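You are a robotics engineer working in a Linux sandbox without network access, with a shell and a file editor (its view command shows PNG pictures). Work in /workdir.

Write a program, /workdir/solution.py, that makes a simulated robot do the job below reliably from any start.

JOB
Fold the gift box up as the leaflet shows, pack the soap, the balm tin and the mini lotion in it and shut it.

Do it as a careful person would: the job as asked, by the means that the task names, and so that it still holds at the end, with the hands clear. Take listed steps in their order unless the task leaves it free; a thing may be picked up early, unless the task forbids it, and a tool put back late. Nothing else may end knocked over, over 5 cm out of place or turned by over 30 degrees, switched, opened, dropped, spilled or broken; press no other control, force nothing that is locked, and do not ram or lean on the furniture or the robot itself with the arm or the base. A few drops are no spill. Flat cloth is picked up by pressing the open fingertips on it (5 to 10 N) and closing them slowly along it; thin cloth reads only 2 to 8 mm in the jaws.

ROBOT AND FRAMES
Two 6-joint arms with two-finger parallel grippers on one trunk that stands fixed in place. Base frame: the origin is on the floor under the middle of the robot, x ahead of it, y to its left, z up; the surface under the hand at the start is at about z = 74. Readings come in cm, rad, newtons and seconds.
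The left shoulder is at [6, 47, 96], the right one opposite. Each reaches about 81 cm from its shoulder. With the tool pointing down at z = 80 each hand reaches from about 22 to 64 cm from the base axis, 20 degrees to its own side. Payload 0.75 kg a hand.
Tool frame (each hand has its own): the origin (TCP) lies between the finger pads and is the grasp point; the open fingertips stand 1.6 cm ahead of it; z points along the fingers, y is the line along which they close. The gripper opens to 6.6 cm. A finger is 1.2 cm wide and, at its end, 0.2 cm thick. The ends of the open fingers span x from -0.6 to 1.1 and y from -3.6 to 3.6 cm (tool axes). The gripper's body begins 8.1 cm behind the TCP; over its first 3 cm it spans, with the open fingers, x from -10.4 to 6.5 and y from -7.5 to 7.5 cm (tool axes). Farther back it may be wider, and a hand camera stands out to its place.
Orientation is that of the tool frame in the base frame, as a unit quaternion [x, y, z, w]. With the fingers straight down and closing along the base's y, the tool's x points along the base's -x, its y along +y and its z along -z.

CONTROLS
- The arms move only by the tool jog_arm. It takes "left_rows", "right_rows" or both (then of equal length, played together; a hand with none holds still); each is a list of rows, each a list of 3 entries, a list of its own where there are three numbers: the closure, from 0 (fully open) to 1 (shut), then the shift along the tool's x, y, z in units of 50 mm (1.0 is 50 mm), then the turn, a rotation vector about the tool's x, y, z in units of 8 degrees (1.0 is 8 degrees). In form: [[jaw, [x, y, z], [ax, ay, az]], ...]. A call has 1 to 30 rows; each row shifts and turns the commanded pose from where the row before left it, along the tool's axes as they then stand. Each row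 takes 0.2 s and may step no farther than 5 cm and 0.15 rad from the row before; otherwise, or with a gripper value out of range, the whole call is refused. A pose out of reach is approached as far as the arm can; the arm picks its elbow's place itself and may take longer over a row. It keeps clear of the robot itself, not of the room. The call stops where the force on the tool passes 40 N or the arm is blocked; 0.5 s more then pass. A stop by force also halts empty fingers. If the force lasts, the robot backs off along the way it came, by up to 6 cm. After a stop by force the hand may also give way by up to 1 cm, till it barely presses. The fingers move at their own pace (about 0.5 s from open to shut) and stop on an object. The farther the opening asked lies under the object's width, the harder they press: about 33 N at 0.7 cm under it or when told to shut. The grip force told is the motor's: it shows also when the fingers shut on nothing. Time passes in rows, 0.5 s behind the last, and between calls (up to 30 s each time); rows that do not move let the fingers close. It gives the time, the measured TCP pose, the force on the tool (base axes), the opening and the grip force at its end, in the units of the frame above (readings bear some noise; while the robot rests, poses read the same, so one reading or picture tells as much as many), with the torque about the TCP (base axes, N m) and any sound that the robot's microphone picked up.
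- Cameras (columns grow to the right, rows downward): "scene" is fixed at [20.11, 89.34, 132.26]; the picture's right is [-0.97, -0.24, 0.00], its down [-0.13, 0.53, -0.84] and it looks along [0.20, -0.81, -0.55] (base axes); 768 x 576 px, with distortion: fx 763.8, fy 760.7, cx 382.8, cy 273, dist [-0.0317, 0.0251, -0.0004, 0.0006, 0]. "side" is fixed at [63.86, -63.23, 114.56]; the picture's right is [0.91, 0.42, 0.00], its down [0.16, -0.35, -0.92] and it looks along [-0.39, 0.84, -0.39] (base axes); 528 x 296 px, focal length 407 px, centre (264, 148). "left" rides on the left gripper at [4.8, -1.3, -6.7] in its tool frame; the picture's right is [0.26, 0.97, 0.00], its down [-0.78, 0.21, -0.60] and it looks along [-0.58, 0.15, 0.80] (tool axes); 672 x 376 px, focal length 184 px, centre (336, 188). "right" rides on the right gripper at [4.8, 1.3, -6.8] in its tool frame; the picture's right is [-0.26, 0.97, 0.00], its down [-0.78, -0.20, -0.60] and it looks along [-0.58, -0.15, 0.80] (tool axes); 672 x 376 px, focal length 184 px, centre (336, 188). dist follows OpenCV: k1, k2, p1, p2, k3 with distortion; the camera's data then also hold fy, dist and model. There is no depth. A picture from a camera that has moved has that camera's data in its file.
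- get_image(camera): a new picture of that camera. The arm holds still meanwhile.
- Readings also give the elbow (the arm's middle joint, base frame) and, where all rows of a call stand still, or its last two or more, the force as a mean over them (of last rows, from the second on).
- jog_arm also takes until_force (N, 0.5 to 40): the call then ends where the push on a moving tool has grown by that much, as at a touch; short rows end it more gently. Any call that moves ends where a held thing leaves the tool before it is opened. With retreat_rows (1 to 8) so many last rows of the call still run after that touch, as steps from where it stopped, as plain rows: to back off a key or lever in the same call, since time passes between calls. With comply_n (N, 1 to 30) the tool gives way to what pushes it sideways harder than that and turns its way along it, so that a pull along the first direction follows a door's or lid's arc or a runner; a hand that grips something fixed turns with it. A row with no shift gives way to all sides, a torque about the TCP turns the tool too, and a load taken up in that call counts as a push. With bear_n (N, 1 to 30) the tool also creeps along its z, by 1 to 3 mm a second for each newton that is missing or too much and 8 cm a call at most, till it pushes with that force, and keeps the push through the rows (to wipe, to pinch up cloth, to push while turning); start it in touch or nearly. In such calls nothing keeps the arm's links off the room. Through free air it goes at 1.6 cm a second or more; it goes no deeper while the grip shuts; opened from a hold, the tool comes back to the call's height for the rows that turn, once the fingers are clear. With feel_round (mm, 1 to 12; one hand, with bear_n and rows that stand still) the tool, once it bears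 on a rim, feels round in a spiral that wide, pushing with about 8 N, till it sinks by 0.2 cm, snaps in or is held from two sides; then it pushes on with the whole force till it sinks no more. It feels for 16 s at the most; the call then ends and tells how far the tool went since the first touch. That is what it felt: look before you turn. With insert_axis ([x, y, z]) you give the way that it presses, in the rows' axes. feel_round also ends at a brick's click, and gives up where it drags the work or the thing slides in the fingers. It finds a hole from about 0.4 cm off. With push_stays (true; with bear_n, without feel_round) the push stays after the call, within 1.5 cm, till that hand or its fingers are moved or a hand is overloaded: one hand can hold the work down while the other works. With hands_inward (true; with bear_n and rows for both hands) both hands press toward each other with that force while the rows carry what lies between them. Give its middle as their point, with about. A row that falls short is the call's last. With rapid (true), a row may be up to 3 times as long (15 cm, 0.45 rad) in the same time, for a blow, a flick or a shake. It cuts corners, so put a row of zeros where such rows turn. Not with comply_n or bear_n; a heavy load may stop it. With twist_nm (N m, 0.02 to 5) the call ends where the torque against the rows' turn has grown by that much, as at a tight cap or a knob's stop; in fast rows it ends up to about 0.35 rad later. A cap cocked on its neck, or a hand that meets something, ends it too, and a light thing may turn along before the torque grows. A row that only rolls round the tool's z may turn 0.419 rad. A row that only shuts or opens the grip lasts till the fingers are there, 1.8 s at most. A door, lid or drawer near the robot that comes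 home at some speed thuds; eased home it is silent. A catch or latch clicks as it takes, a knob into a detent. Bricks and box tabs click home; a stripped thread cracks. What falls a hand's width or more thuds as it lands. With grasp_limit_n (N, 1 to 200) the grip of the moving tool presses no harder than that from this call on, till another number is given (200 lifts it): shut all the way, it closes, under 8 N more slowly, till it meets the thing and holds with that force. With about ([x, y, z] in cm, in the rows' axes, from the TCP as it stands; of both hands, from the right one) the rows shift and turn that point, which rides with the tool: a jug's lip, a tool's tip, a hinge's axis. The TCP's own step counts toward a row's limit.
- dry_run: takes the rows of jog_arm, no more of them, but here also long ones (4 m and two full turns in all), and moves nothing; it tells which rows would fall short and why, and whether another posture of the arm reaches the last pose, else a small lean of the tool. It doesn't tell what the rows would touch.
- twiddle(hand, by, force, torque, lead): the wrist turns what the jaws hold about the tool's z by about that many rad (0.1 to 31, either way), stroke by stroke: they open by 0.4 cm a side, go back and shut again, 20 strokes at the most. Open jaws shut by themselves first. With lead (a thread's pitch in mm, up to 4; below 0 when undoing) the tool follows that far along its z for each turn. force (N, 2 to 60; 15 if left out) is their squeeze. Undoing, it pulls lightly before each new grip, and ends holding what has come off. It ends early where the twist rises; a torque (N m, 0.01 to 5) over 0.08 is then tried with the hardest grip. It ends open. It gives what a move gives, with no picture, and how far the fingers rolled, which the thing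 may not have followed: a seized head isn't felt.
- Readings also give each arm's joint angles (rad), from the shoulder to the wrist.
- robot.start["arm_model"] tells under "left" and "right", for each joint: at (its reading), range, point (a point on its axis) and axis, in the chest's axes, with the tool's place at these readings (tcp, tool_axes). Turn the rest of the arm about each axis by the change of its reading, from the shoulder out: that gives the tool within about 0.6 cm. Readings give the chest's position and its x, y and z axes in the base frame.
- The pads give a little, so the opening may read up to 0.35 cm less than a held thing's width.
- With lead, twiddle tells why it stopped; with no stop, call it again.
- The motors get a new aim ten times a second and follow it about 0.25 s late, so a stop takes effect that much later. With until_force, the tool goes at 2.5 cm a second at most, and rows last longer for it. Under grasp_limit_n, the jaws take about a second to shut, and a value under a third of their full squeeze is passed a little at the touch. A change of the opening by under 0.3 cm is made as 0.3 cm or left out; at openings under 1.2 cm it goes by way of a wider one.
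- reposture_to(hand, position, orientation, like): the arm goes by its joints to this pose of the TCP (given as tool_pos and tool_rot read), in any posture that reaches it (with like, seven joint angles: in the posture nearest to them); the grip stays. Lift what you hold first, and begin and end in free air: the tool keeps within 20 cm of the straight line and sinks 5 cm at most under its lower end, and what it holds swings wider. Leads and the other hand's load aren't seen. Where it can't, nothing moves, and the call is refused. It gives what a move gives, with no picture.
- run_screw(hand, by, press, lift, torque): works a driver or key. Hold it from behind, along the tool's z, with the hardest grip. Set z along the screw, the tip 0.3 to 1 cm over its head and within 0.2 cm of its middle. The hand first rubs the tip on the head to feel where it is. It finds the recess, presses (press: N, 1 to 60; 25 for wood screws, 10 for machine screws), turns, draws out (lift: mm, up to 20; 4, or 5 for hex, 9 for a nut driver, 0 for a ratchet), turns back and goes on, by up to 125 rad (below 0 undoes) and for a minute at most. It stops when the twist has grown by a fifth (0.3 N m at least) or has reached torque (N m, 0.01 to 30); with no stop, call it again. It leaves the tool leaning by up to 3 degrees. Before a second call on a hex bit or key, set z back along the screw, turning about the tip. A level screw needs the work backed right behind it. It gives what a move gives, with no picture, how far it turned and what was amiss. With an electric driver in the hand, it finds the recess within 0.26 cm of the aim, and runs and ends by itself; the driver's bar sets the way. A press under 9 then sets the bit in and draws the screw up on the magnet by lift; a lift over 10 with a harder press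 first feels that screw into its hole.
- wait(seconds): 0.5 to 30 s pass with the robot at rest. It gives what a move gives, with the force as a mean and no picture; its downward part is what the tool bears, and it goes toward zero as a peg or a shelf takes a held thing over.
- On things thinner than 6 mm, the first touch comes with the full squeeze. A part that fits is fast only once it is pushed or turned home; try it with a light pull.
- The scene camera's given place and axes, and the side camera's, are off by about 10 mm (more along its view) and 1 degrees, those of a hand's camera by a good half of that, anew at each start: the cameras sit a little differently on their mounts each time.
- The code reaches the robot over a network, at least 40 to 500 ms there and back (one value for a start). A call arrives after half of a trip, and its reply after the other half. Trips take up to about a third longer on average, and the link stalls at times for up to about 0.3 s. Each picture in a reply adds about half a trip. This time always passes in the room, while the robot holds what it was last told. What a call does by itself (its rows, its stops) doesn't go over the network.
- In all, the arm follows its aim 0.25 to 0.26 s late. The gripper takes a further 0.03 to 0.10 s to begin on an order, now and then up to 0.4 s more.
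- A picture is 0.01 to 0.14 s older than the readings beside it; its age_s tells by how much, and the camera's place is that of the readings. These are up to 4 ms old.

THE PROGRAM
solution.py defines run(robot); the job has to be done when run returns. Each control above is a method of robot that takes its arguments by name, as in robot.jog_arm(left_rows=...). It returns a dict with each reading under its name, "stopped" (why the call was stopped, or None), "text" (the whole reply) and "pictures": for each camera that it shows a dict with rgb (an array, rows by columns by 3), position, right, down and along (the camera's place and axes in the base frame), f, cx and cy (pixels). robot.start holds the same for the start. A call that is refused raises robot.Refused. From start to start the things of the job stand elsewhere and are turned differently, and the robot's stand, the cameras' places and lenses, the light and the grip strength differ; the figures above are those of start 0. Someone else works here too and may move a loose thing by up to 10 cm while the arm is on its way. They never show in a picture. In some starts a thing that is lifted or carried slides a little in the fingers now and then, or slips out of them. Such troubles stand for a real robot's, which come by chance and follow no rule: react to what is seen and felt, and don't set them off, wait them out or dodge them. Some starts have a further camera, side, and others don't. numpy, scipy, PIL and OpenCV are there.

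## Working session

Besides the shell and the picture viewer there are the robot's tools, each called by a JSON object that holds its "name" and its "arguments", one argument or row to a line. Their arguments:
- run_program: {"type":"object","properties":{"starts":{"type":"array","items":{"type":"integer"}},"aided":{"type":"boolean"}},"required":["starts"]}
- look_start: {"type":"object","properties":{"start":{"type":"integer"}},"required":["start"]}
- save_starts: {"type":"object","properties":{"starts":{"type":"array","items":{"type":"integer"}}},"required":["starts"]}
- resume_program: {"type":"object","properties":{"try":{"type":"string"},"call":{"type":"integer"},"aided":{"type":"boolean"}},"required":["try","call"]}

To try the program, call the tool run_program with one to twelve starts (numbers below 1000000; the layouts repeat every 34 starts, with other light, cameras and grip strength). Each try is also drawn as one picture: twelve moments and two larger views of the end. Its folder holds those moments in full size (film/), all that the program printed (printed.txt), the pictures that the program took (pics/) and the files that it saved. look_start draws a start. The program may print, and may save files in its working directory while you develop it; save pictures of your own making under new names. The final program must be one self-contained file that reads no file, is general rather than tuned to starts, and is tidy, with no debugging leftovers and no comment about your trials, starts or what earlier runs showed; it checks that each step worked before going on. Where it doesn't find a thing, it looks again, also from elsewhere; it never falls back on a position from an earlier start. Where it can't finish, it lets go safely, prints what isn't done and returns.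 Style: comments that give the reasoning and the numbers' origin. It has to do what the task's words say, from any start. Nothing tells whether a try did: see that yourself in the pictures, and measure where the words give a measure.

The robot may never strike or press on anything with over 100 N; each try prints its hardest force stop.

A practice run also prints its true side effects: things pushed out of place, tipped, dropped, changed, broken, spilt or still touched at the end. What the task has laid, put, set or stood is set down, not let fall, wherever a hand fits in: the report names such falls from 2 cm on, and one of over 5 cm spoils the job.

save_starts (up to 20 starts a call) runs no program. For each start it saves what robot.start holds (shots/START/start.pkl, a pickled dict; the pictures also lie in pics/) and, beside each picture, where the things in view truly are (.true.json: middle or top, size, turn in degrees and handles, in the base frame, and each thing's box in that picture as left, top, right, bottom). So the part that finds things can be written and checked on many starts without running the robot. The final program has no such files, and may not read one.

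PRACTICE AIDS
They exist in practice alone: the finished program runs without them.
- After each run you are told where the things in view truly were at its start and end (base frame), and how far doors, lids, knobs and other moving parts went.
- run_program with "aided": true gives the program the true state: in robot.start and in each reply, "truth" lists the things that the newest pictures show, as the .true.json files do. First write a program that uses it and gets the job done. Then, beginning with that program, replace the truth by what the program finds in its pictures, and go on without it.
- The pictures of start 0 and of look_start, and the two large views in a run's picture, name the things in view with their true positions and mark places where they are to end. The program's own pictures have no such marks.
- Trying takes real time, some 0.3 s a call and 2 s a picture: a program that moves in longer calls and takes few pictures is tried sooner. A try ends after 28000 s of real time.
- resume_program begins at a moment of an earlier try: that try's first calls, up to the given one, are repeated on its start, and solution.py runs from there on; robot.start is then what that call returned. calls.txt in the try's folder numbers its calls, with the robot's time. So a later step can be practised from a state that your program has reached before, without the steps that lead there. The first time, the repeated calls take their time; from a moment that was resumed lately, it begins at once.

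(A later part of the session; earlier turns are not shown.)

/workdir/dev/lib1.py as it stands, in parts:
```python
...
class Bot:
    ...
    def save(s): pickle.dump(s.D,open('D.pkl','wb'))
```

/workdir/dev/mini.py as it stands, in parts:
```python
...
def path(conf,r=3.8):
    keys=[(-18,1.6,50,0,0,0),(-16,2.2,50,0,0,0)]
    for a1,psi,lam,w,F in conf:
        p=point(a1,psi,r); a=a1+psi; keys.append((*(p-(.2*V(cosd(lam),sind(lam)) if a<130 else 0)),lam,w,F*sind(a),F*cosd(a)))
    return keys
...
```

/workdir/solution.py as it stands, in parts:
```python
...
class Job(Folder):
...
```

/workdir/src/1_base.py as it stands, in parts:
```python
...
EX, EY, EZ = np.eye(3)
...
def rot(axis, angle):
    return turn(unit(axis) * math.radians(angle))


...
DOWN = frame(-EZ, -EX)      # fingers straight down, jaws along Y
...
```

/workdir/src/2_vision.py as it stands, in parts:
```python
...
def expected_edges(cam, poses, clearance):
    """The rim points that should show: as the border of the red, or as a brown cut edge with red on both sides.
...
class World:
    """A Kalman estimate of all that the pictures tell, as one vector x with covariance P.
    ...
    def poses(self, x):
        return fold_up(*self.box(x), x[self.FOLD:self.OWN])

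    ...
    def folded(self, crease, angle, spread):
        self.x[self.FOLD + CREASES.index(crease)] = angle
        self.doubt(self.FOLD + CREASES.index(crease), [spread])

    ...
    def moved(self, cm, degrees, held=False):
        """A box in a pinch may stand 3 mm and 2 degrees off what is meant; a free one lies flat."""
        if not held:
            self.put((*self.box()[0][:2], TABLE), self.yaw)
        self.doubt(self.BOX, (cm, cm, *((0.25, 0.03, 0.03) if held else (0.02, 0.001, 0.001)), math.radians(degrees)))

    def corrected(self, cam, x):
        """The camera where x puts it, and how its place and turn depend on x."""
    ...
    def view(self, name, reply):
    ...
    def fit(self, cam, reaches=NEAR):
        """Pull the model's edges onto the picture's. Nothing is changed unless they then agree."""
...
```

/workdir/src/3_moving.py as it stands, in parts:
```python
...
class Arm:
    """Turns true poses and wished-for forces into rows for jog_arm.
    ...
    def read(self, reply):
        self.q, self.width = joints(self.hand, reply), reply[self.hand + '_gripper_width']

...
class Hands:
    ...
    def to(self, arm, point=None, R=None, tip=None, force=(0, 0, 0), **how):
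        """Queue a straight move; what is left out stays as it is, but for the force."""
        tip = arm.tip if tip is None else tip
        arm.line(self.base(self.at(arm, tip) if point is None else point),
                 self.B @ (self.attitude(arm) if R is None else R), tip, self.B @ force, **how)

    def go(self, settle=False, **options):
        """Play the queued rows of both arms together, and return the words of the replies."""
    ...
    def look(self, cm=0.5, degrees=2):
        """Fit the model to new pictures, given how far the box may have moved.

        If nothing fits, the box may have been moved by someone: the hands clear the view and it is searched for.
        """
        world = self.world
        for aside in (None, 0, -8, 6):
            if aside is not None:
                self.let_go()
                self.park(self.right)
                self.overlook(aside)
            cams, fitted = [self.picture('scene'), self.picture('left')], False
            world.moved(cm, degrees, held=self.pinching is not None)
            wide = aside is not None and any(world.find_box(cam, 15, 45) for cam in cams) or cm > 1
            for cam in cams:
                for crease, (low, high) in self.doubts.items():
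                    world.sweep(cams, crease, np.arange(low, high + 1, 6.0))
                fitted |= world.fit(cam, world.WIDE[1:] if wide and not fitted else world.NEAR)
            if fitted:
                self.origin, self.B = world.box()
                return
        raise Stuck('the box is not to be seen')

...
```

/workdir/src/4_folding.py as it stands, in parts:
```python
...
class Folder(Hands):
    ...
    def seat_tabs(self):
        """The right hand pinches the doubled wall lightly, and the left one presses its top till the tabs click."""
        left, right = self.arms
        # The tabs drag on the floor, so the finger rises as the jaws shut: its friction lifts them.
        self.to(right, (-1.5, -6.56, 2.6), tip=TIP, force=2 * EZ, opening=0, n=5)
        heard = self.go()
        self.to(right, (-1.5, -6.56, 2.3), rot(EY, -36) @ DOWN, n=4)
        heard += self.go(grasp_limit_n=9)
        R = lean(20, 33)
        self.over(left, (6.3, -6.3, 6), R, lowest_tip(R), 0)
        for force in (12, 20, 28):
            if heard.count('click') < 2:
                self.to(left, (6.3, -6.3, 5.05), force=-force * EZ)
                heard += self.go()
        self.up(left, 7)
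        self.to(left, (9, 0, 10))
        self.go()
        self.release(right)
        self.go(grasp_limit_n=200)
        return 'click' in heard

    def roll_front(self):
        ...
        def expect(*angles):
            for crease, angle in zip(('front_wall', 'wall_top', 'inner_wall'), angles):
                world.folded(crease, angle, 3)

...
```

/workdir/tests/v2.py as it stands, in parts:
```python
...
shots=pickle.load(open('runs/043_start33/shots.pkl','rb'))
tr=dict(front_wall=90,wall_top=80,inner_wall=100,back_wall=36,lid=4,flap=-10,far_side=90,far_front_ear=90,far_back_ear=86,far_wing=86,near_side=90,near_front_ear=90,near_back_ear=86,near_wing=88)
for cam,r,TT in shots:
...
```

{"name": "resume_program", "arguments": {
  "try": "046_start23",
  "call": 152,
  "aided": true
}}

```text
start 23: the program ran to its end; ended at 718 s after 107 calls; force stops 0; side effects: none; picture: runs/047_start23/film.png
truly, at the start (base frame, cm): gift box middle [33.5, 26.5, 74.1], turned 2.0 degrees; soap middle [44.6, -3.6, 75.9], turned -41.0 degrees; gift box inside top [33.5, 26.7, 74.3], turned 2.0 degrees; balm tin middle [38.8, -10.3, 75.8], turned -57.0 degrees; mini lotion middle [31.6, -15.5, 75.9], turned 38.0 degrees; parts board middle [38.2, -9.6, 74.4], turned -47.0 degrees; gift box inner wall middle [34.0, 11.8, 74.1], turned to 0.0 degrees (shut 90.0, open 0.0); gift box right back ear middle [44.2, 36.2, 74.1], turned to 0.0 degrees (shut 90.0, open 0.0); gift box back wall middle [33.2, 35.8, 74.1], turned to -0.0 degrees (shut 90.0, open 0.0); gift box wall top middle [33.9, 14.4, 74.1], turned to -0.0 degrees (shut 90.0, open 0.0); gift box right side middle [44.6, 26.9, 74.1], turned to 0.0 degrees (shut 90.0, open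 0.0); gift box right lid wing middle [42.8, 45.3, 74.1], turned to 0.0 degrees (shut 90.0, open 0.0); gift box lid middle [32.8, 44.6, 74.1], turned to 0.0 degrees (shut 90.0, open 0.0); gift box front wall middle [33.8, 17.2, 74.1], turned to -0.0 degrees (shut 90.0, open 0.0); gift box left front ear middle [22.8, 16.6, 74.1], turned to -0.0 degrees (shut 90.0, open 0.0); gift box right front ear middle [44.9, 17.4, 74.1], turned to -0.0 degrees (shut 90.0, open 0.0)
truly, at the end (base frame, cm): gift box middle [41.2, 13.3, 74.1], turned 17.0 degrees; soap middle [44.6, -3.6, 75.9], turned -41.0 degrees; gift box inside top [41.2, 13.4, 74.3], turned 17.0 degrees; balm tin middle [38.8, -10.3, 75.8], turned -57.0 degrees; mini lotion middle [31.6, -15.5, 75.9], turned 38.0 degrees; gift box left front ear middle [37.6, 5.3, 76.6], turned to 89.6 degrees (shut 90.0, open 0.0); gift box wall top middle [43.1, 7.0, 79.0], turned to 75.0 degrees (shut 90.0, open 0.0); gift box front wall middle [43.2, 6.6, 76.6], turned to 89.6 degrees (shut 90.0, open 0.0); gift box inner wall middle [43.0, 7.3, 76.8], turned to 103.9 degrees (shut 90.0, open 0.0); gift box left side middle [32.9, 10.8, 76.6], turned to 88.5 degrees (shut 90.0, open 0.0); parts board middle [38.2, -9.6, 74.4], turned -47.0 degrees; gift box right front ear middle [48.6, 8.6, 76.6], turned to 89.6 degrees (shut 90.0, open 0.0); gift box left back ear middle [33.5, 18.0, 76.6], turned to 86.3 degrees (shut 90.0, open 0.0); gift box lid flap middle [34.5, 35.7, 84.5], turned to -7.5 degrees (shut 90.0, open 0.0); gift box right side middle [49.6, 15.8, 76.6], turned to 88.5 degrees (shut 90.0, open 0.0); gift box right lid wing middle [44.7, 30.6, 82.0], turned to 84.7 degrees (shut 90.0, open 0.0)
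truly, parts that move: gift box inner wall turns from 90 (shut) to 0 (open) degrees: 0 at the start, 0 to 110.4 on the way, 103.9 at the end; gift box right back ear turns from 90 (shut) to 0 (open) degrees: 0 at the start, -20 to 150 on the way, 86.5 at the end; gift box back wall turns from 90 (shut) to 0 (open) degrees: -0 at the start, -1.3 to 44.6 on the way, 34.5 at the end; gift box wall top turns from 90 (shut) to 0 (open) degrees: -0 at the start, -0.2 to 97.5 on the way, 75 at the end; gift box right side turns from 90 (shut) to 0 (open) degrees: 0 at the start, 0 to 143.3 on the way, 88.5 at the end; gift box right lid wing turns from 90 (shut) to 0 (open) degrees: 0 at the start, -5.3 to 142.2 on the way, 84.7 at the end; gift box lid turns from 90 (shut) to 0 (open) degrees: 0 at the start, -2.2 to 10.8 on the way, -1.7 at the end; gift box front wall turns from 90 (shut) to 0 (open) degrees: -0 at the start, -2.2 to 91.7 on the way, 89.6 at the end
stopped at fold_lid_tabs the near wing does not stay folded
```

```bash
cd /workdir; dev/lg 120
```

```text
== #152 t=351 roll_front
-- #152 t=351 try: the front wall does not stay folded
#155 hold<act2 l -0.0,4.5,0.1 e -0.0,0.2,-0.2 F -4,7,26 w0.00 | -0.0,-0.2,-0.1 ffe=85 fs=82 fw=31 nbe=86 nfe=86 ns=84  
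#158 act2<roll_front r -1.7,-5.5,8.7 e -0.2,0.2,-0.1 F -4,-6,3 w0.97 | 0.1,-0.2,-0.1 ffe=94 fs=82 iw=11 nbe=86 nfe=96 ns=84 wt=14  
#159 act2<roll_front r -1.8,-4.2,8.2 e -0.3,0.2,0.0 F -2,-4,6 w2.79 | 0.1,-0.2,-0.1 ffe=100 fs=82 iw=13 nbe=86 nfe=104 ns=84 wt=29  
#160 act2<roll_front r -1.8,-3.2,6.9 e -0.3,0.3,-0.2 F -2,-3,5 w5.15 | 0.1,-0.2,-0.1 ffe=98 fs=82 iw=12 nbe=86 nfe=97 ns=84 wt=53  
#161 act2<roll_front r -1.9,-3.0,5.1 e -0.4,-0.1,-0.7 F -3,-3,5 w5.13 | 0.1,-0.2,-0.1 fw=86 iw=13 nbe=86 wt=83  
#162 act2<roll_front r -1.8,-3.5,3.7 e -0.3,-0.7,-0.8 F -5,-4,7 w5.10 | 0.1,-0.2,-0.1 fw=86 iw=32 nbe=86 wt=89  
#163 act2<roll_front r -1.9,-4.0,2.4 e -0.4,-0.8,-1.0 F -5,-3,6 w4.58 | 0.1,-0.2,-0.1 iw=44 nbe=86 wt=97  
#164 act2<roll_front r -1.7,-4.8,1.7 e -0.2,-0.9,-0.8 F -4,-1,4 w3.78 | 0.1,-0.2,-0.1 iw=61 nbe=86 wt=98  
#165 act2<roll_front r -1.7,-5.0,1.8 e -0.2,-0.1,-0.1 F -3,3,2 w2.84 | 0.1,-0.4,-0.1 iw=62 nbe=86 wt=97  
#166 seat_tabs<act2 r -1.7,-6.6,2.3 e -0.2,-0.0,-0.3 F 1,3,-3 w1.39 | 0.1,-0.5,-0.1 T1 nbe=86 wt=72  
#167 seat_tabs<act2 r -1.6,-6.7,2.4 e -0.1,-0.1,0.1 F -0,3,1 w1.30 | 0.1,-0.5,-0.1 nbe=86 wt=72  
#170 seat_tabs<act2 l 6.2,-6.3,4.9 e -0.1,-0.0,-0.2 F -3,5,16 w0.00 | 0.2,-0.4,0.9 nbe=86 wt=72  
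#171 seat_tabs<act2 l 6.2,-6.3,4.9 e -0.1,-0.0,-0.2 F -2,3,23 w0.00 | 0.2,-0.4,0.9 nbe=86 wt=72  
#172 seat_tabs<act2 l 6.2,-6.4,4.9 e -0.1,-0.1,-0.2 F -2,2,32 w0.00 | 0.2,-0.5,0.9 T1 nbe=86 wt=72  
#173 seat_tabs<act2 l 9.5,-0.1,10.2 e 0.5,-0.1,0.2 F 4,-4,-1 w0.00 | 0.3,-0.5,-0.1 nbe=86 wt=72  
#174 seat_tabs<act2 r -4.4,-7.1,8.6 e 0.1,-0.5,-0.4 F -1,-0,-3 w2.55 | 0.3,-0.3,-0.1 fbe=86 iw=108 nbe=86 wt=70  
#177 LOOK SL at 38.7,12.6,13.9 iw=66 OFF wt-28 iw-42 fs-6 ns-5 | 0.0,-0.1,0.1 fbe=86 iw=108 nbe=86 wt=70
== #177 t=394 raise_back
-- #177 t=394 try: the back wall does not stay folded
#180 pinch<present r -3.9,-6.5,2.6 e 0.1,0.1,-0.1 F 1,2,5 w0.84 | -0.1,-0.1,0.1 fbe=86 iw=110 nbe=86 wt=70  
#181 slide<present r -4.5,-6.3,2.7 e -0.5,0.3,-0.0 F -3,-6,2 w0.84 | -0.8,0.1,1.0 fbe=86 iw=110 nbe=86 wt=70  
#184 LOOK SL at 41.4,13.0,6.0 bw=3 OFF wt-24 iw-43 fs-5 ns-5 | -0.1,0.1,0.0 fbe=86 iw=110 nbe=86 wt=70
#186 act2<raise_back l 0.4,31.2,14.3 e 0.4,0.2,0.3 F 1,-1,1 w0.00 | -0.0,0.1,-1.0 fbe=86? iw=110 nbe=86 wt=70  
#187 act2<raise_back l -0.1,31.9,8.0 e -0.1,-0.1,0.0 F 1,-1,1 w0.00 r -3.8,-7.4,2.9 e -0.2,0.2,0.0 F 2,4,-1 w0.84 | 0.2,-0.5,0.0 T20 fbe=86? iw=110 nbe=86 wt=70  
#188 act2<raise_back l 0.2,25.0,8.2 e 0.2,0.0,0.2 F 4,0,-2 w0.00 | 0.2,-0.5,0.0 T20 fbe=86? fs=88? iw=110 nbe=86 wt=70  
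#189 act2<raise_back l -0.2,4.1,18.7 e -0.2,0.1,-0.3 F -2,4,0 w0.00 r -3.4,-7.0,2.9 e 0.1,-0.4,-0.1 F -1,-7,2 w0.84 | 0.7,-0.5,-1.0 T2 fbe=86? fs=88? iw=108 l=11 wt=72  
#194 LOOK Sl! at 42.6,11.6,2.9 bw=42 OFF wt-23 iw-43 fs-5 ns-5 | -0.6,1.0,1.1 bw=45 fbe=86? iw=110 l=10? wt=70
== #194 t=440 fold_lid_tabs
-- #194 t=440 try: the far wing does not stay folded
#195 slide<present r -4.8,-5.3,2.8 e -0.4,0.0,-0.5 F 3,3,-5 w0.84 | -1.4,0.8,2.0 T16 bw=45? fbe=86? iw=110 wt=70  
#198 LOOK s!L at 41.4,13.4,15.8 gw=99 OFF wt-25 iw-45 l-8 f-7 fs-5 ns-5 | 0.1,0.2,0.2 T16 bw=45? fbe=86? iw=110 wt=70
#202 bend<act2 l 7.8,15.3,11.3 e 0.0,-0.1,-0.3 F 1,0,2 w5.30 | 0.2,0.1,0.2 T16 bw=45? fs=88? iw=110 wt=70  
#203 bend<act2 l 7.7,15.4,11.0 e -0.1,-0.1,-0.6 F 2,-1,1 w0.00 | 0.2,0.1,0.2 T16 bw=45? fs=88? iw=110 wt=70  
#204 bend<act2 l 6.0,16.5,10.8 e 0.1,0.2,0.1 F 2,-3,0 w0.00 | 0.2,0.1,0.2 T16 bw=32 fs=88? iw=110 nbe=87? wt=70  
#206 bend<act2 l 8.2,17.1,20.7 e -0.1,0.3,-0.3 F -4,2,-3 w2.31 | 0.3,0.1,0.2 T16 bw=32? fbe=87? iw=110 wt=70  
#209 LOOK Sl! at 42.1,13.1,16.3 gw=-6 OFF wt-25 iw-43 fs-5 ns-5 | -0.5,0.4,-0.3 T17 bw=32? fbe=87? iw=110 wt=70
-- #209 t=493 try: the far wing does not stay folded
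#212 bend<act2 l 10.8,18.8,7.7 e 0.0,0.0,0.1 F 5,-1,-1 w5.30 | -0.5,0.4,-0.3 T17 bw=32? fs=88? iw=110 wt=70  
#213 bend<act2 l 10.7,18.8,7.6 e -0.0,0.1,0.0 F 0,1,-0 w0.20 | -0.5,0.4,-0.3 T17 bw=32? fs=88? gw=-5 iw=110 wt=71  
#214 bend<act2 l 6.3,17.9,9.1 e 0.4,0.0,0.2 F 3,-2,1 w0.22 | 0.1,0.2,-4.3 T16 bw=33 fs=88? gw=142 f=-22 iw=110 nbe=87? wt=70  
#216 bend<act2 l 8.4,19.1,20.7 e 0.1,-0.1,-0.3 F -3,3,-2 w2.29 | 0.0,0.2,-3.3 T18 bw=33? fbe=87? gw=85 f=-9 iw=107 nbe=86 wt=73  
#219 LOOK Sl! at 42.5,13.0,14.9 gw=90 OFF wt-27 iw-38 fs-5 gw+5 ns-5 | -0.5,0.4,-1.9 T18 bw=33? fbe=87? gw=85 f=-9 iw=107 nbe=86 wt=73
-- #219 t=539 try: the near wing does not stay folded
#223 bend<act2 l -10.7,18.7,7.9 e 0.1,0.2,-0.0 F -1,2,-1 w5.28 | -0.5,0.4,-0.9 T18 bw=33? fbe=87? gw=85? f=-9 iw=107 nbe=86 wt=73  
#224 bend<act2 l -10.8,18.4,7.8 e -0.0,-0.1,-0.1 F -0,2,0 w0.20 | -0.5,0.4,-0.9 T18 bw=33? fbe=87? gw=85? f=-9 iw=107 nbe=86 wt=73  
#225 bend<act2 l -5.8,18.2,8.6 e 0.1,0.4,-0.4 F -0,-1,1 w0.24 | -0.6,0.5,-0.9 T17 bw=32 fbe=87? fs=88? gw=85? f=-23 iw=107 nbe=86 nw=146 wt=73  
#227 bend<act2 l -7.6,19.4,20.4 e 0.8,0.4,-0.6 F -2,3,-2 w2.27 | -0.6,0.6,-0.9 T17 bw=32? fbe=87? gw=85? f=-7 iw=107 nbe=86 nw=88 wt=73  
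#231 LOOK Sl! at 42.4,13.2,15.0 nw=36 OFF wt-28 iw-37 fs-5 ns-5 | -0.5,0.4,0.0 T17 bw=32? fbe=87? gw=85 f=-7 iw=107 nbe=86 nw=88? wt=73
-- #231 t=596 try: the near wing does not stay folded
#235 bend<act2 l -10.3,17.8,9.6 e -0.0,0.2,0.3 F -0,-1,2 w5.30 | -0.5,0.3,0.0 T17 bw=32? fbe=87? gw=85? f=-7 iw=107 nbe=86 nw=88 wt=73  
#236 bend<act2 l -10.2,17.6,9.0 e 0.0,0.0,-0.3 F -2,-0,1 w0.26 | -0.1,0.2,-2.0 T16 bw=32? fbe=87? gw=85? f=-7 iw=107 nbe=86 nw=57 wt=73  
#237 bend<act2 l -5.7,17.7,9.1 e 0.3,-0.0,0.0 F 0,-1,1 w0.22 | -0.5,0.4,0.0 T17 bw=30 fbe=87? fs=88? gw=85 f=-7 iw=106 nbe=86? nw=132 wt=74  
#239 bend<act2 l -7.9,19.0,20.7 e 0.5,0.1,-0.3 F -1,3,-2 w2.27 | -0.4,0.4,-1.0 T17 bw=30? fbe=87? gw=85? f=-7 iw=106 nbe=86 nw=88 wt=74  
#243 LOOK SL at 42.2,13.4,14.6 nw=27 OFF wt-28 iw-36 fs-5 ns-5 | -0.3,0.2,0.4 T17 bw=30? fbe=87? gw=85 f=-7 iw=106 nbe=86 nw=88? wt=74
-- #243 t=653 try: the near wing does not stay folded
#247 bend<act2 l -10.6,17.8,9.1 e -0.1,-0.0,0.1 F 0,1,3 w5.26 | -0.3,0.2,0.4 T17 bw=30? fbe=87? gw=85? f=-7 iw=106 nbe=86 nw=88 wt=74  
#248 bend<act2 l -10.5,17.9,8.8 e 0.0,0.1,-0.2 F -1,1,-0 w0.00 | -0.3,0.2,0.4 T17 bw=30? fbe=87? gw=85? f=-7 iw=106 nbe=86 nw=88 wt=74  
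#249 bend<act2 l -5.5,17.9,9.4 e 0.4,0.2,0.2 F 1,0,1 w0.00 | 0.2,-0.2,-0.6 T15 bw=30? fbe=87? fs=88? gw=85 f=-7 iw=106 nbe=86 nw=93 wt=74  
#251 bend<act2 l -8.0,19.2,21.1 e 0.4,0.2,0.1 F 0,3,-2 w2.29 | -0.4,0.1,1.4 T16 bw=30? fbe=87? gw=85? f=-8 iw=105 nbe=86 nw=71 wt=75  
#255 LOOK Sl! at 42.3,13.1,15.7 nw=30 OFF wt-28 iw-35 fs-5 ns-5 | -0.5,0.4,0.3 T17 bw=30? fbe=87? gw=85? f=-8 iw=105 nbe=86 nw=71? wt=75
STOPPED fold_lid_tabs Stuck('the near wing does not stay folded') ['fold_wing:1297', 'fold:888', '_repeat:1624', 'repeat:883']
#256 let_go<run l 0.9,19.9,20.5 e 0.0,0.1,-0.1 F 1,-1,-0 | -0.5,0.4,0.3 T17 bw=30? fbe=87? gw=85? f=-8 iw=105 nbe=86 nw=71? wt=75  
#257 let_go<run l 0.9,19.9,20.5 e 0.0,0.1,-0.1 F 2,-1,1 | -0.5,0.5,0.3 T17 bw=30? fbe=87? gw=85? f=-8 iw=105 nbe=86 nw=71? wt=75  
#258 let_go<run r -4.3,-5.5,3.3 e -0.1,0.1,-0.1 F -0,0,-0 w2.38 | -0.4,0.2,1.3 bw=34 fbe=86 gw=85? f=-8? iw=104 nbe=86 nw=71? wt=75  
#259 let_go<run r -7.9,-8.8,11.7 e -0.6,0.2,-0.5 F 2,2,-2 w2.68 | -0.4,0.2,1.3 bw=34? fbe=86? gw=85 f=-8 iw=104 nbe=86 nw=71? wt=75  
```

```bash
cd /workdir; grep -h -B7 -A3 click runs/04[01]_*/log.txt | cut -c1-330 | head -40; ls runs/047_start23 runs/047_start23/pics | head -60; sed -n '166,176p' runs/047_start23/calls.txt | cut -c1-200; grep -E '^#(16[5-9]|17[0-4])' runs/047_start23/log.txt | cut -c1-220
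```

```text
#181 K8 r 0.2,-5.0,1.7 e 0.2,-0.6,-0.1 F -4,-3,6 w3.7 | 0.4,-0.1,0.7 fbe=86 ffe=90 fs=90 fw=89 iw=62 nbe=86 nfe=90 ns=90 wt=97 
#182 K9 r 0.1,-5.2,1.8 e 0.1,-0.2,0.1 F -2,1,1 w2.5 | 0.3,-0.2,-0.3 fbe=86 ffe=90 fs=90 fw=89 iw=62 nbe=86 nfe=90 ns=90 wt=97 
#183 K10 r 0.2,-6.5,2.0 e 0.2,-0.4,0.3 F -6,-15,4 w1.7 | 0.4,-0.2,0.7 fbe=86 ffe=92 fs=89 fw=91 iw=90 nbe=86 nfe=92 ns=90 wt=76 
#184 lam2 r 0.2,-6.8,2.0 e 0.2,-0.6,0.3 F -1,1,4 w0.8 | 0.4,-0.2,0.7 fbe=86 ffe=90 fs=89 fw=90 iw=111 nbe=86 nfe=90 ns=90 wt=69 
#185 lam8 r 0.3,-6.7,2.1 e 0.3,-0.1,0.4 F 4,6,1 w1.0 | 0.4,-0.2,0.7 fbe=86 ffe=90 fs=89 fw=90 iw=112 nbe=86 nfe=90 ns=90 wt=68 
#186 lam13 r 0.3,-6.7,2.1 e 0.3,-0.1,0.4 F 3,5,1 w1.2 | 0.4,-0.2,0.7 fbe=86 ffe=90 fs=89 fw=90 iw=113 nbe=86 nfe=90 ns=90 wt=63 
#187 lam4 r 0.2,-6.9,2.0 e 0.2,-0.4,0.3 F -3,-8,2 w0.9 | 0.4,-0.2,0.7 fbe=86 ffe=90 fs=89 fw=90 iw=103 nbe=86 nfe=90 ns=90 wt=77 
#188 lam-5 r 0.3,-6.9,1.9 e 0.3,-0.3,0.2 F -5,-10,1 w0.9 | 0.4,-0.2,0.7 fbe=86 ffe=90 fs=89 fw=90 iw=99 nbe=86 nfe=90 ns=90 wt=81 ['heard: click, click']
#189 lam2 r 0.2,-6.9,1.9 e 0.2,-0.3,0.2 F 4,5,-0 w0.8 | 0.4,-0.2,0.7 fbe=86 ffe=90 fs=89 fw=90 iw=102 nbe=86 nfe=90 ns=90 wt=79 
#190 lam8 r 0.2,-6.9,1.9 e 0.2,-0.3,0.2 F 5,8,-1 w1.0 | 0.4,-0.2,-0.3 fbe=86 ffe=90 fs=89 fw=90 iw=103 nbe=86 nfe=90 ns=90 wt=77 
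#191 lam0 r 0.2,-6.9,1.9 e 0.2,-0.4,0.2 F -3,-8,1 w0.8 | 0.4,-0.3,-0.3 fbe=86 ffe=90 fs=89 fw=90 iw=102 nbe=86 nfe=90 ns=90 wt=78 
--
#181 K8 r 0.3,-4.9,1.8 e 0.3,-0.5,0.0 F -4,-3,4 w3.7 | 0.3,0.1,0.7 fbe=86 ffe=90 fs=90 fw=89 iw=61 nbe=86 nfe=90 ns=90 wt=98 
#182 K10 r 0.2,-6.4,2.1 e 0.2,-0.3,0.4 F -6,-14,4 w1.7 | 0.3,-0.1,0.7 fbe=86 ffe=91 fs=89 fw=91 iw=88 nbe=86 nfe=91 ns=89 wt=78 
#183 lam5 r 0.3,-6.7,2.1 e 0.3,-0.5,0.3 F 0,0,3 w0.9 | 0.3,-0.0,0.7 fbe=86 ffe=90 fs=89 fw=90 iw=112 nbe=86 nfe=90 ns=89 wt=68 
#184 lam-5 r 0.3,-6.7,2.1 e 0.3,-0.1,0.3 F -2,-7,14 w0.9 | 0.3,-0.0,0.7 fbe=86 ffe=90 fs=89 fw=90 iw=101 nbe=86 nfe=90 ns=89 wt=79 
#185 lam13 r 0.3,-6.5,2.0 e 0.3,0.0,0.2 F 6,10,-1 w1.2 | 0.3,-0.0,0.7 fbe=86 ffe=90 fs=89 fw=90 iw=109 nbe=86 nfe=90 ns=89 wt=70 
#186 lam-5 r 0.2,-6.8,2.0 e 0.2,-0.4,0.2 F -6,-11,16 w0.9 | 0.3,-0.1,-0.3 fbe=86 ffe=90 fs=88 fw=90 iw=109 nbe=86 nfe=90 ns=89 wt=71 
#187 lam13 r 0.2,-6.6,2.0 e 0.2,-0.1,0.2 F 4,7,-1 w1.2 | 0.3,-0.1,-0.3 fbe=86 ffe=90 fs=88 fw=90 iw=113 nbe=86 nfe=90 ns=89 wt=63 
#188 lam-6 r 0.1,-6.9,1.8 e 0.1,-0.5,-0.0 F -3,-8,20 w0.9 | 0.2,-0.2,-0.3 fbe=86 ffe=90 fs=89 fw=90 iw=100 nbe=86 nfe=90 ns=89 wt=81 ['heard: click, click']
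#189 level r 0.1,-6.9,1.7 e 0.1,-0.5,-0.1 F 3,6,-3 w0.9 | 0.2,-0.2,-0.3 fbe=86 ffe=90 fs=89 fw=90 iw=100 nbe=86 nfe=90 ns=89 wt=80 
#192 regrip r -4.1,-6.5,3.1 e -0.1,0.1,0.4 F 0,-3,0 w0.8 | 0.3,0.1,-1.3 fbe=86 ffe=90 fs=89 fw=90 iw=100 nbe=86 nfe=90 ns=89 wt=80 
#193 carry r -3.9,-6.4,3.1 e 0.1,0.1,0.4 F -2,-6,2 w0.8 | 0.4,0.2,-1.0 fbe=86 ffe=90 fs=89 fw=90 iw=100 nbe=86 nfe=90 ns=89 wt=80 
runs/047_start23:
calls.txt
film
film.png
log.txt
look175.pkl
look182.pkl
look192.pkl
look196.pkl
look207.pkl
look217.pkl
look229.pkl
look241.pkl
look253.pkl
pics
printed.txt
solution.py
w152.pkl
w177.pkl
w194.pkl
w209.pkl
w219.pkl
w231.pkl
w243.pkl

runs/047_start23/pics:
184_left.json
184_left.png
210_scene.json
210_scene.png
211_left.json
211_left.png
217_scene.json
217_scene.png
218_left.json
218_left.png
228_scene.json
228_scene.png
229_left.json
229_left.png
232_scene.json
232_scene.png
233_left.json
233_left.png
244_scene.json
244_scene.png
245_left.json
245_left.png
255_scene.json
255_scene.png
256_left.json
256_left.png
268_scene.json
268_scene.png
269_left.json
269_left.png
281_scene.json
281_scene.png
282_left.json
282_left.png
166 375.9 s jog_arm
167 377.3 s jog_arm
168 381.5 s jog_arm
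169 382.4 s jog_arm
170 383.7 s jog_arm
171 384.9 s jog_arm
172 385.9 s jog_arm
173 389.2 s jog_arm
174 391.6 s jog_arm
175 394.5 s jog_arm
176 394.6 s get_image
#165 act2<roll_front r -1.7,-5.0,1.8 e -0.2,-0.1,-0.1 F -3,3,2 w2.84 | 0.1,-0.4,-0.1 fbe=87 ffe=90 fs=90 fw=89 iw=62 nbe=86 nfe=90 ns=90 wt=97  
#166 seat_tabs<act2 r -1.7,-6.6,2.3 e -0.2,-0.0,-0.3 F 1,3,-3 w1.39 | 0.1,-0.5,-0.1 T1 fbe=87 ffe=91 fs=89 fw=90 iw=99 nbe=86 nfe=91 ns=88 wt=72  
#167 seat_tabs<act2 r -1.6,-6.7,2.4 e -0.1,-0.1,0.1 F -0,3,1 w1.30 | 0.1,-0.5,-0.1 fbe=87 ffe=90 fs=88 fw=89 iw=100 nbe=86 nfe=90 ns=88 wt=72  
#170 seat_tabs<act2 l 6.2,-6.3,4.9 e -0.1,-0.0,-0.2 F -3,5,16 w0.00 | 0.2,-0.4,0.9 fbe=87 ffe=90 fs=88 fw=89 iw=100 nbe=86 nfe=90 ns=88 wt=72  
#171 seat_tabs<act2 l 6.2,-6.3,4.9 e -0.1,-0.0,-0.2 F -2,3,23 w0.00 | 0.2,-0.4,0.9 fbe=87 ffe=90 fs=88 fw=89 iw=100 nbe=86 nfe=90 ns=88 wt=72  
#172 seat_tabs<act2 l 6.2,-6.4,4.9 e -0.1,-0.1,-0.2 F -2,2,32 w0.00 | 0.2,-0.5,0.9 T1 fbe=87 ffe=90 fs=88 fw=89 iw=100 nbe=86 nfe=90 ns=88 wt=72  
#173 seat_tabs<act2 l 9.5,-0.1,10.2 e 0.5,-0.1,0.2 F 4,-4,-1 w0.00 | 0.3,-0.5,-0.1 fbe=87 ffe=90 fs=88 fw=89 iw=101 nbe=86 nfe=90 ns=88 wt=72  
#174 seat_tabs<act2 r -4.4,-7.1,8.6 e 0.1,-0.5,-0.4 F -1,-0,-3 w2.55 | 0.3,-0.3,-0.1 fbe=86 ffe=90 fs=88 fw=90 iw=108 nbe=86 nfe=90 ns=88 wt=70  
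```

```bash
cd /workdir; python3 - <<'EOF'
s=open('src/4_folding.py').read()
s=s.replace("""        heard = self.go()
        self.to(right, (-1.5, -6.56, 2.3), rot(EY, -36) @ DOWN, n=4)
        heard += self.go(grasp_limit_n=9)
""","""        self.to(right, (-1.5, -6.56, 2.4), rot(EY, -36) @ DOWN, n=5)
        heard = self.go()
        self.to(right, n=2)
        heard += self.go(grasp_limit_n=12)
""")
s=s.replace("for force in (12, 20, 28):","for force in (8, 14, 20, 28):")
open('src/4_folding.py','w').write(s)
EOF
dev/mk runs/046_start23/w152.pkl stop=raise_back
```

```text
(no output)
```

{"name": "resume_program", "arguments": {
  "try": "046_start23",
  "call": 152,
  "aided": true
}}

```text
start 23: the program ran to its end; ended at 395 s after 25 calls; force stops 0; side effects: none; picture: runs/048_start23/film.png
truly, at the start (base frame, cm): gift box middle [33.5, 26.5, 74.1], turned 2.0 degrees; soap middle [44.6, -3.6, 75.9], turned -41.0 degrees; gift box inside top [33.5, 26.7, 74.3], turned 2.0 degrees; balm tin middle [38.8, -10.3, 75.8], turned -57.0 degrees; mini lotion middle [31.6, -15.5, 75.9], turned 38.0 degrees; parts board middle [38.2, -9.6, 74.4], turned -47.0 degrees; gift box inner wall middle [34.0, 11.8, 74.1], turned to 0.0 degrees (shut 90.0, open 0.0); gift box right back ear middle [44.2, 36.2, 74.1], turned to 0.0 degrees (shut 90.0, open 0.0); gift box back wall middle [33.2, 35.8, 74.1], turned to -0.0 degrees (shut 90.0, open 0.0); gift box wall top middle [33.9, 14.4, 74.1], turned to -0.0 degrees (shut 90.0, open 0.0); gift box right side middle [44.6, 26.9, 74.1], turned to 0.0 degrees (shut 90.0, open 0.0); gift box right lid wing middle [42.8, 45.3, 74.1], turned to 0.0 degrees (shut 90.0, open 0.0); gift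 box lid middle [32.8, 44.6, 74.1], turned to 0.0 degrees (shut 90.0, open 0.0); gift box front wall middle [33.8, 17.2, 74.1], turned to -0.0 degrees (shut 90.0, open 0.0); gift box left front ear middle [22.8, 16.6, 74.1], turned to -0.0 degrees (shut 90.0, open 0.0); gift box right front ear middle [44.9, 17.4, 74.1], turned to -0.0 degrees (shut 90.0, open 0.0)
truly, at the end (base frame, cm): gift box middle [38.0, 12.3, 74.2], turned 14.0 degrees; soap middle [44.6, -3.6, 75.9], turned -41.0 degrees; gift box inside top [37.9, 12.4, 74.3], turned 14.0 degrees; balm tin middle [38.8, -10.3, 75.8], turned -57.0 degrees; mini lotion middle [31.6, -15.5, 75.9], turned 38.0 degrees; gift box wall top middle [39.6, 5.9, 79.0], turned to 80.0 degrees (shut 90.0, open 0.0); gift box left front ear middle [33.9, 4.5, 76.6], turned to 89.6 degrees (shut 90.0, open 0.0); gift box inner wall middle [39.5, 6.2, 76.7], turned to 99.0 degrees (shut 90.0, open 0.0); gift box front wall middle [39.6, 5.5, 76.6], turned to 89.5 degrees (shut 90.0, open 0.0); gift box left side middle [29.5, 10.2, 76.6], turned to 88.8 degrees (shut 90.0, open 0.0); gift box right front ear middle [45.2, 7.3, 76.6], turned to 89.6 degrees (shut 90.0, open 0.0); gift box left back ear middle [30.5, 17.4, 76.6], turned to 86.4 degrees (shut 90.0, open 0.0); gift box right side middle [46.4, 14.4, 76.6], turned to 88.8 degrees (shut 90.0, open 0.0); parts board middle [38.2, -9.6, 74.4], turned -47.0 degrees; gift box right back ear middle [42.2, 20.2, 76.6], turned to 86.6 degrees (shut 90.0, open 0.0); gift box back wall middle [35.7, 21.3, 74.2], turned to -0.1 degrees (shut 90.0, open 0.0)
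truly, parts that move: gift box inner wall turns from 90 (shut) to 0 (open) degrees: 0 at the start, 0 to 110.4 on the way, 99 at the end; gift box right back ear turns from 90 (shut) to 0 (open) degrees: 0 at the start, 0 to 86.6 on the way, 86.6 at the end; gift box back wall turns from 90 (shut) to 0 (open) degrees: -0 at the start, -1.2 to 0.3 on the way, -0.1 at the end; gift box wall top turns from 90 (shut) to 0 (open) degrees: -0 at the start, -0 to 97.5 on the way, 80 at the end; gift box right side turns from 90 (shut) to 0 (open) degrees: 0 at the start, 0 to 90 on the way, 88.8 at the end; gift box right lid wing turns from 90 (shut) to 0 (open) degrees: 0 at the start, 0 to 0 on the way, 0 at the end; gift box lid turns from 90 (shut) to 0 (open) degrees: 0 at the start, -0.2 to 0.2 on the way, -0.2 at the end; gift box front wall turns from 90 (shut) to 0 (open) degrees: -0 at the start, -0 to 91.7 on the way, 89.5 at the end
finished
```

```bash
cd /workdir; grep -E 'seat|LOOK' $(dev/L)/log.txt | sed -E 's/(fbe|ffe|nbe|nfe)=[0-9]+ //g' | cut -c1-220
```

```text
#166 seat_tabs<act2 r -1.8,-6.8,2.2 e -0.3,-0.2,-0.2 F 0,3,2 w0.84 | 0.1,-0.4,-0.1 fs=88 fw=90 iw=110 ns=88 wt=70  
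#167 seat_tabs<act2 r -1.8,-6.8,2.1 e -0.3,-0.2,-0.3 F 3,3,-2 w0.88 | 0.1,-0.4,-0.1 fs=88 fw=90 iw=110 ns=88 wt=70  
#170 seat_tabs<act2 l 5.9,-6.4,4.9 e -0.4,-0.1,-0.2 F -6,4,13 w0.00 | 0.1,-0.4,-0.1 T1 fs=88 fw=90 iw=109 ns=88 wt=71  
#171 seat_tabs<act2 l 6.1,-6.5,4.9 e -0.2,-0.2,-0.1 F -4,3,18 w0.00 | 0.2,-0.5,-0.1 T1 fs=88 fw=90 iw=108 ns=88 wt=73  
#172 seat_tabs<act2 l 6.1,-6.5,4.9 e -0.2,-0.2,-0.2 F -3,1,23 w0.00 | 0.2,-0.5,-0.1 T1 fs=89 fw=90 iw=100 ns=89 wt=80 heard: click, click 
#173 seat_tabs<act2 l 9.9,-0.1,10.1 e 0.9,-0.1,0.1 F 5,-4,-2 w0.00 | 0.3,-0.5,-0.1 T1 fs=89 fw=90 iw=100 ns=89 wt=80  
#174 seat_tabs<act2 r -4.3,-7.0,8.6 e 0.1,-0.4,-0.4 F 1,1,-2 w2.55 | 0.3,-0.5,-0.1 fs=89 fw=90 iw=99 ns=89 wt=80  
#177 LOOK SL at 38.7,12.4,14.1 fw=91  | 0.0,-0.1,-0.1 fs=89 fw=90 iw=99 ns=89 wt=80
```

```bash
cd /workdir; cat > dev/relook.py <<'EOF'
"""relook.py runs/X N [-i]: redo the look saved as lookN.pkl with the present src; -i draws /tmp/o.png"""
import sys,glob,pickle,json,os,numpy as np,cv2
from PIL import Image
os.chdir('/workdir')
M={}; exec(compile(''.join(open(f).read() for f in sorted(glob.glob('src/*.py'))),'src','exec'),M); globals().update({k:v for k,v in M.items() if k[0]!='_'})
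def load(run,N):
    S=pickle.load(open(f'{run}/look{N}.pkl','rb'))
    job=Job.__new__(Job); W=job.world=World.__new__(World); W.x,W.P,W.mount,W.calibrating=S['x'].copy(),S['P'].copy(),S['mount'],S['cal']
    job.origin,job.B=S['origin'],S['B']; job.left,job.right=job.arms=[Arm.__new__(Arm),Arm.__new__(Arm)]
    for a,d in zip(job.arms,S['arms']): a.__dict__.update(d,world=W)
    job.__dict__.update(S['attrs']); job.pinching=S['pinch'] and getattr(job,S['pinch'])
    looks=sorted(int(f.split('look')[-1][:-4]) for f in glob.glob(f'{run}/look*.pkl'))
    pics=sorted(glob.glob(f'{run}/pics/*_scene.png')); pairs=[]
    for p in pics:
        k=int(os.path.basename(p)[:3]); l=f'{run}/pics/{k+1:03d}_left.png'
        if os.path.exists(l): pairs.append((p,l))
    return job,S,pairs,looks
def pic(p):
    d=json.load(open(p[:-3]+'json')); d['rgb']=np.array(Image.open(p).convert('RGB')); return d
def overlay(W,cam,scale=2,pad=40):
    cam=W.corrected(cam,W.x)[0]; poses=W.poses(W.x); im=cv2.resize(cam['rgb'],None,fx=scale,fy=scale,interpolation=cv2.INTER_CUBIC)
    i,pts,uv,n,line=expected_edges(cam,poses,3)
    for (u,v),l in zip(uv,line): cv2.circle(im,(int(u*scale+scale/2),int(v*scale+scale/2)),1,(0,255,255) if l else (255,255,0),-1)
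    lo=np.maximum(uv.min(0)*scale-pad,0).astype(int); hi=(uv.max(0)*scale+pad).astype(int)
    return im[lo[1]:hi[1],lo[0]:hi[0]]
def side_by_side(ims,path='/tmp/o.png'):
    h=max(i.shape[0] for i in ims); Image.fromarray(np.hstack([np.pad(i,((0,h-i.shape[0]),(0,4),(0,0))) for i in ims])).save(path)
EOF
cat runs/047_start23/pics/256_left.json | cut -c1-400; grep -c . runs/047_start23/calls.txt; grep -n get_image runs/047_start23/calls.txt | tail -18 | tr '\n' ' '
```

```text
{"position": [39.92, 23.76, 110.89], "right": [-0.8773, -0.464, 0.1226], "down": [-0.4184, 0.8645, 0.2783], "along": [-0.2351, 0.1929, -0.9527], "f": 183.5, "cx": 336.0, "cy": 188.0, "age_s": 0.046}
259
176:176 394.6 s get_image 177:177 394.9 s get_image 183:183 403.2 s get_image 184:184 403.4 s get_image 193:193 439.6 s get_image 194:194 439.9 s get_image 197:197 443.3 s get_image 198:198 443.5 s get_image 208:208 493.4 s get_image 209:209 493.7 s get_image 218:218 539.5 s get_image 219:219 539.8 s get_image 230:230 596.6 s get_image 231:231 596.9 s get_image 242:242 653.4 s get_image 243:243 653.7 s get_image 254:254 710.4 s get_image 255:255 710.6 s get_image 
```

```bash
cd /workdir; cat > /tmp/a.py <<'EOF'
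exec(open('/workdir/dev/relook.py').read())
job,S,pairs,looks=load('runs/047_start23',229); print(looks,[p[0][-13:] for p in pairs])
ims=[]
for N in (192,229):
    job,S,pairs,looks=load('runs/047_start23',N); W=job.world
    for c,a in (('wall_top',70),('inner_wall',110),('far_side',88),('near_side',88)): W.folded(c,a,1)
    cams=[W.view(n,{'pictures':{n:pic(p)}}) for n,p in zip(('scene','left'),pairs[looks.index(N)])]
    if N==229: W.folded('near_wing',88,5)
    W.moved(1,3,True)
    for cam in cams:
        print(N,W.fit(cam), W.x[36:42].round(2), W.x[42:56].round(0))
    ims.append(np.vstack([cv2.resize(overlay(W,c,s),(620,480)) for c,s in zip(cams,(2,4))]))
side_by_side(ims)
EOF
python3 /tmp/a.py
```

```text
[175, 182, 192, 196, 207, 217, 229, 241, 253] ['210_scene.png', '217_scene.png', '228_scene.png', '232_scene.png', '244_scene.png', '255_scene.png', '268_scene.png', '281_scene.png', '294_scene.png']
192 False [41.41 13.04 73.79  0.   -0.    0.1 ] [ 91.  70. 110.   3.  -2.   0.  88.  87.  88.   0.  88.  88.  87.  -0.]
192 True [4.210e+01 1.273e+01 7.416e+01 1.000e-02 0.000e+00 8.000e-02] [ 91.  70. 110.  14.  -0.   1.  88.  87.  88.   0.  88.  88.  87.  -0.]
229 True [4.225e+01 1.322e+01 7.720e+01 3.000e-01 2.000e-02 2.600e-01] [ 91.  70. 110.  35.   1. -10.  87.  86.  88.  84.  88.  88.  87.  87.]
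229 True [4.195e+01 1.375e+01 7.769e+01 3.100e-01 2.000e-02 2.700e-01] [ 91.  71. 110.  35.   0. -10.  88.  86.  88.  84.  88.  88.  87.  87.]
```

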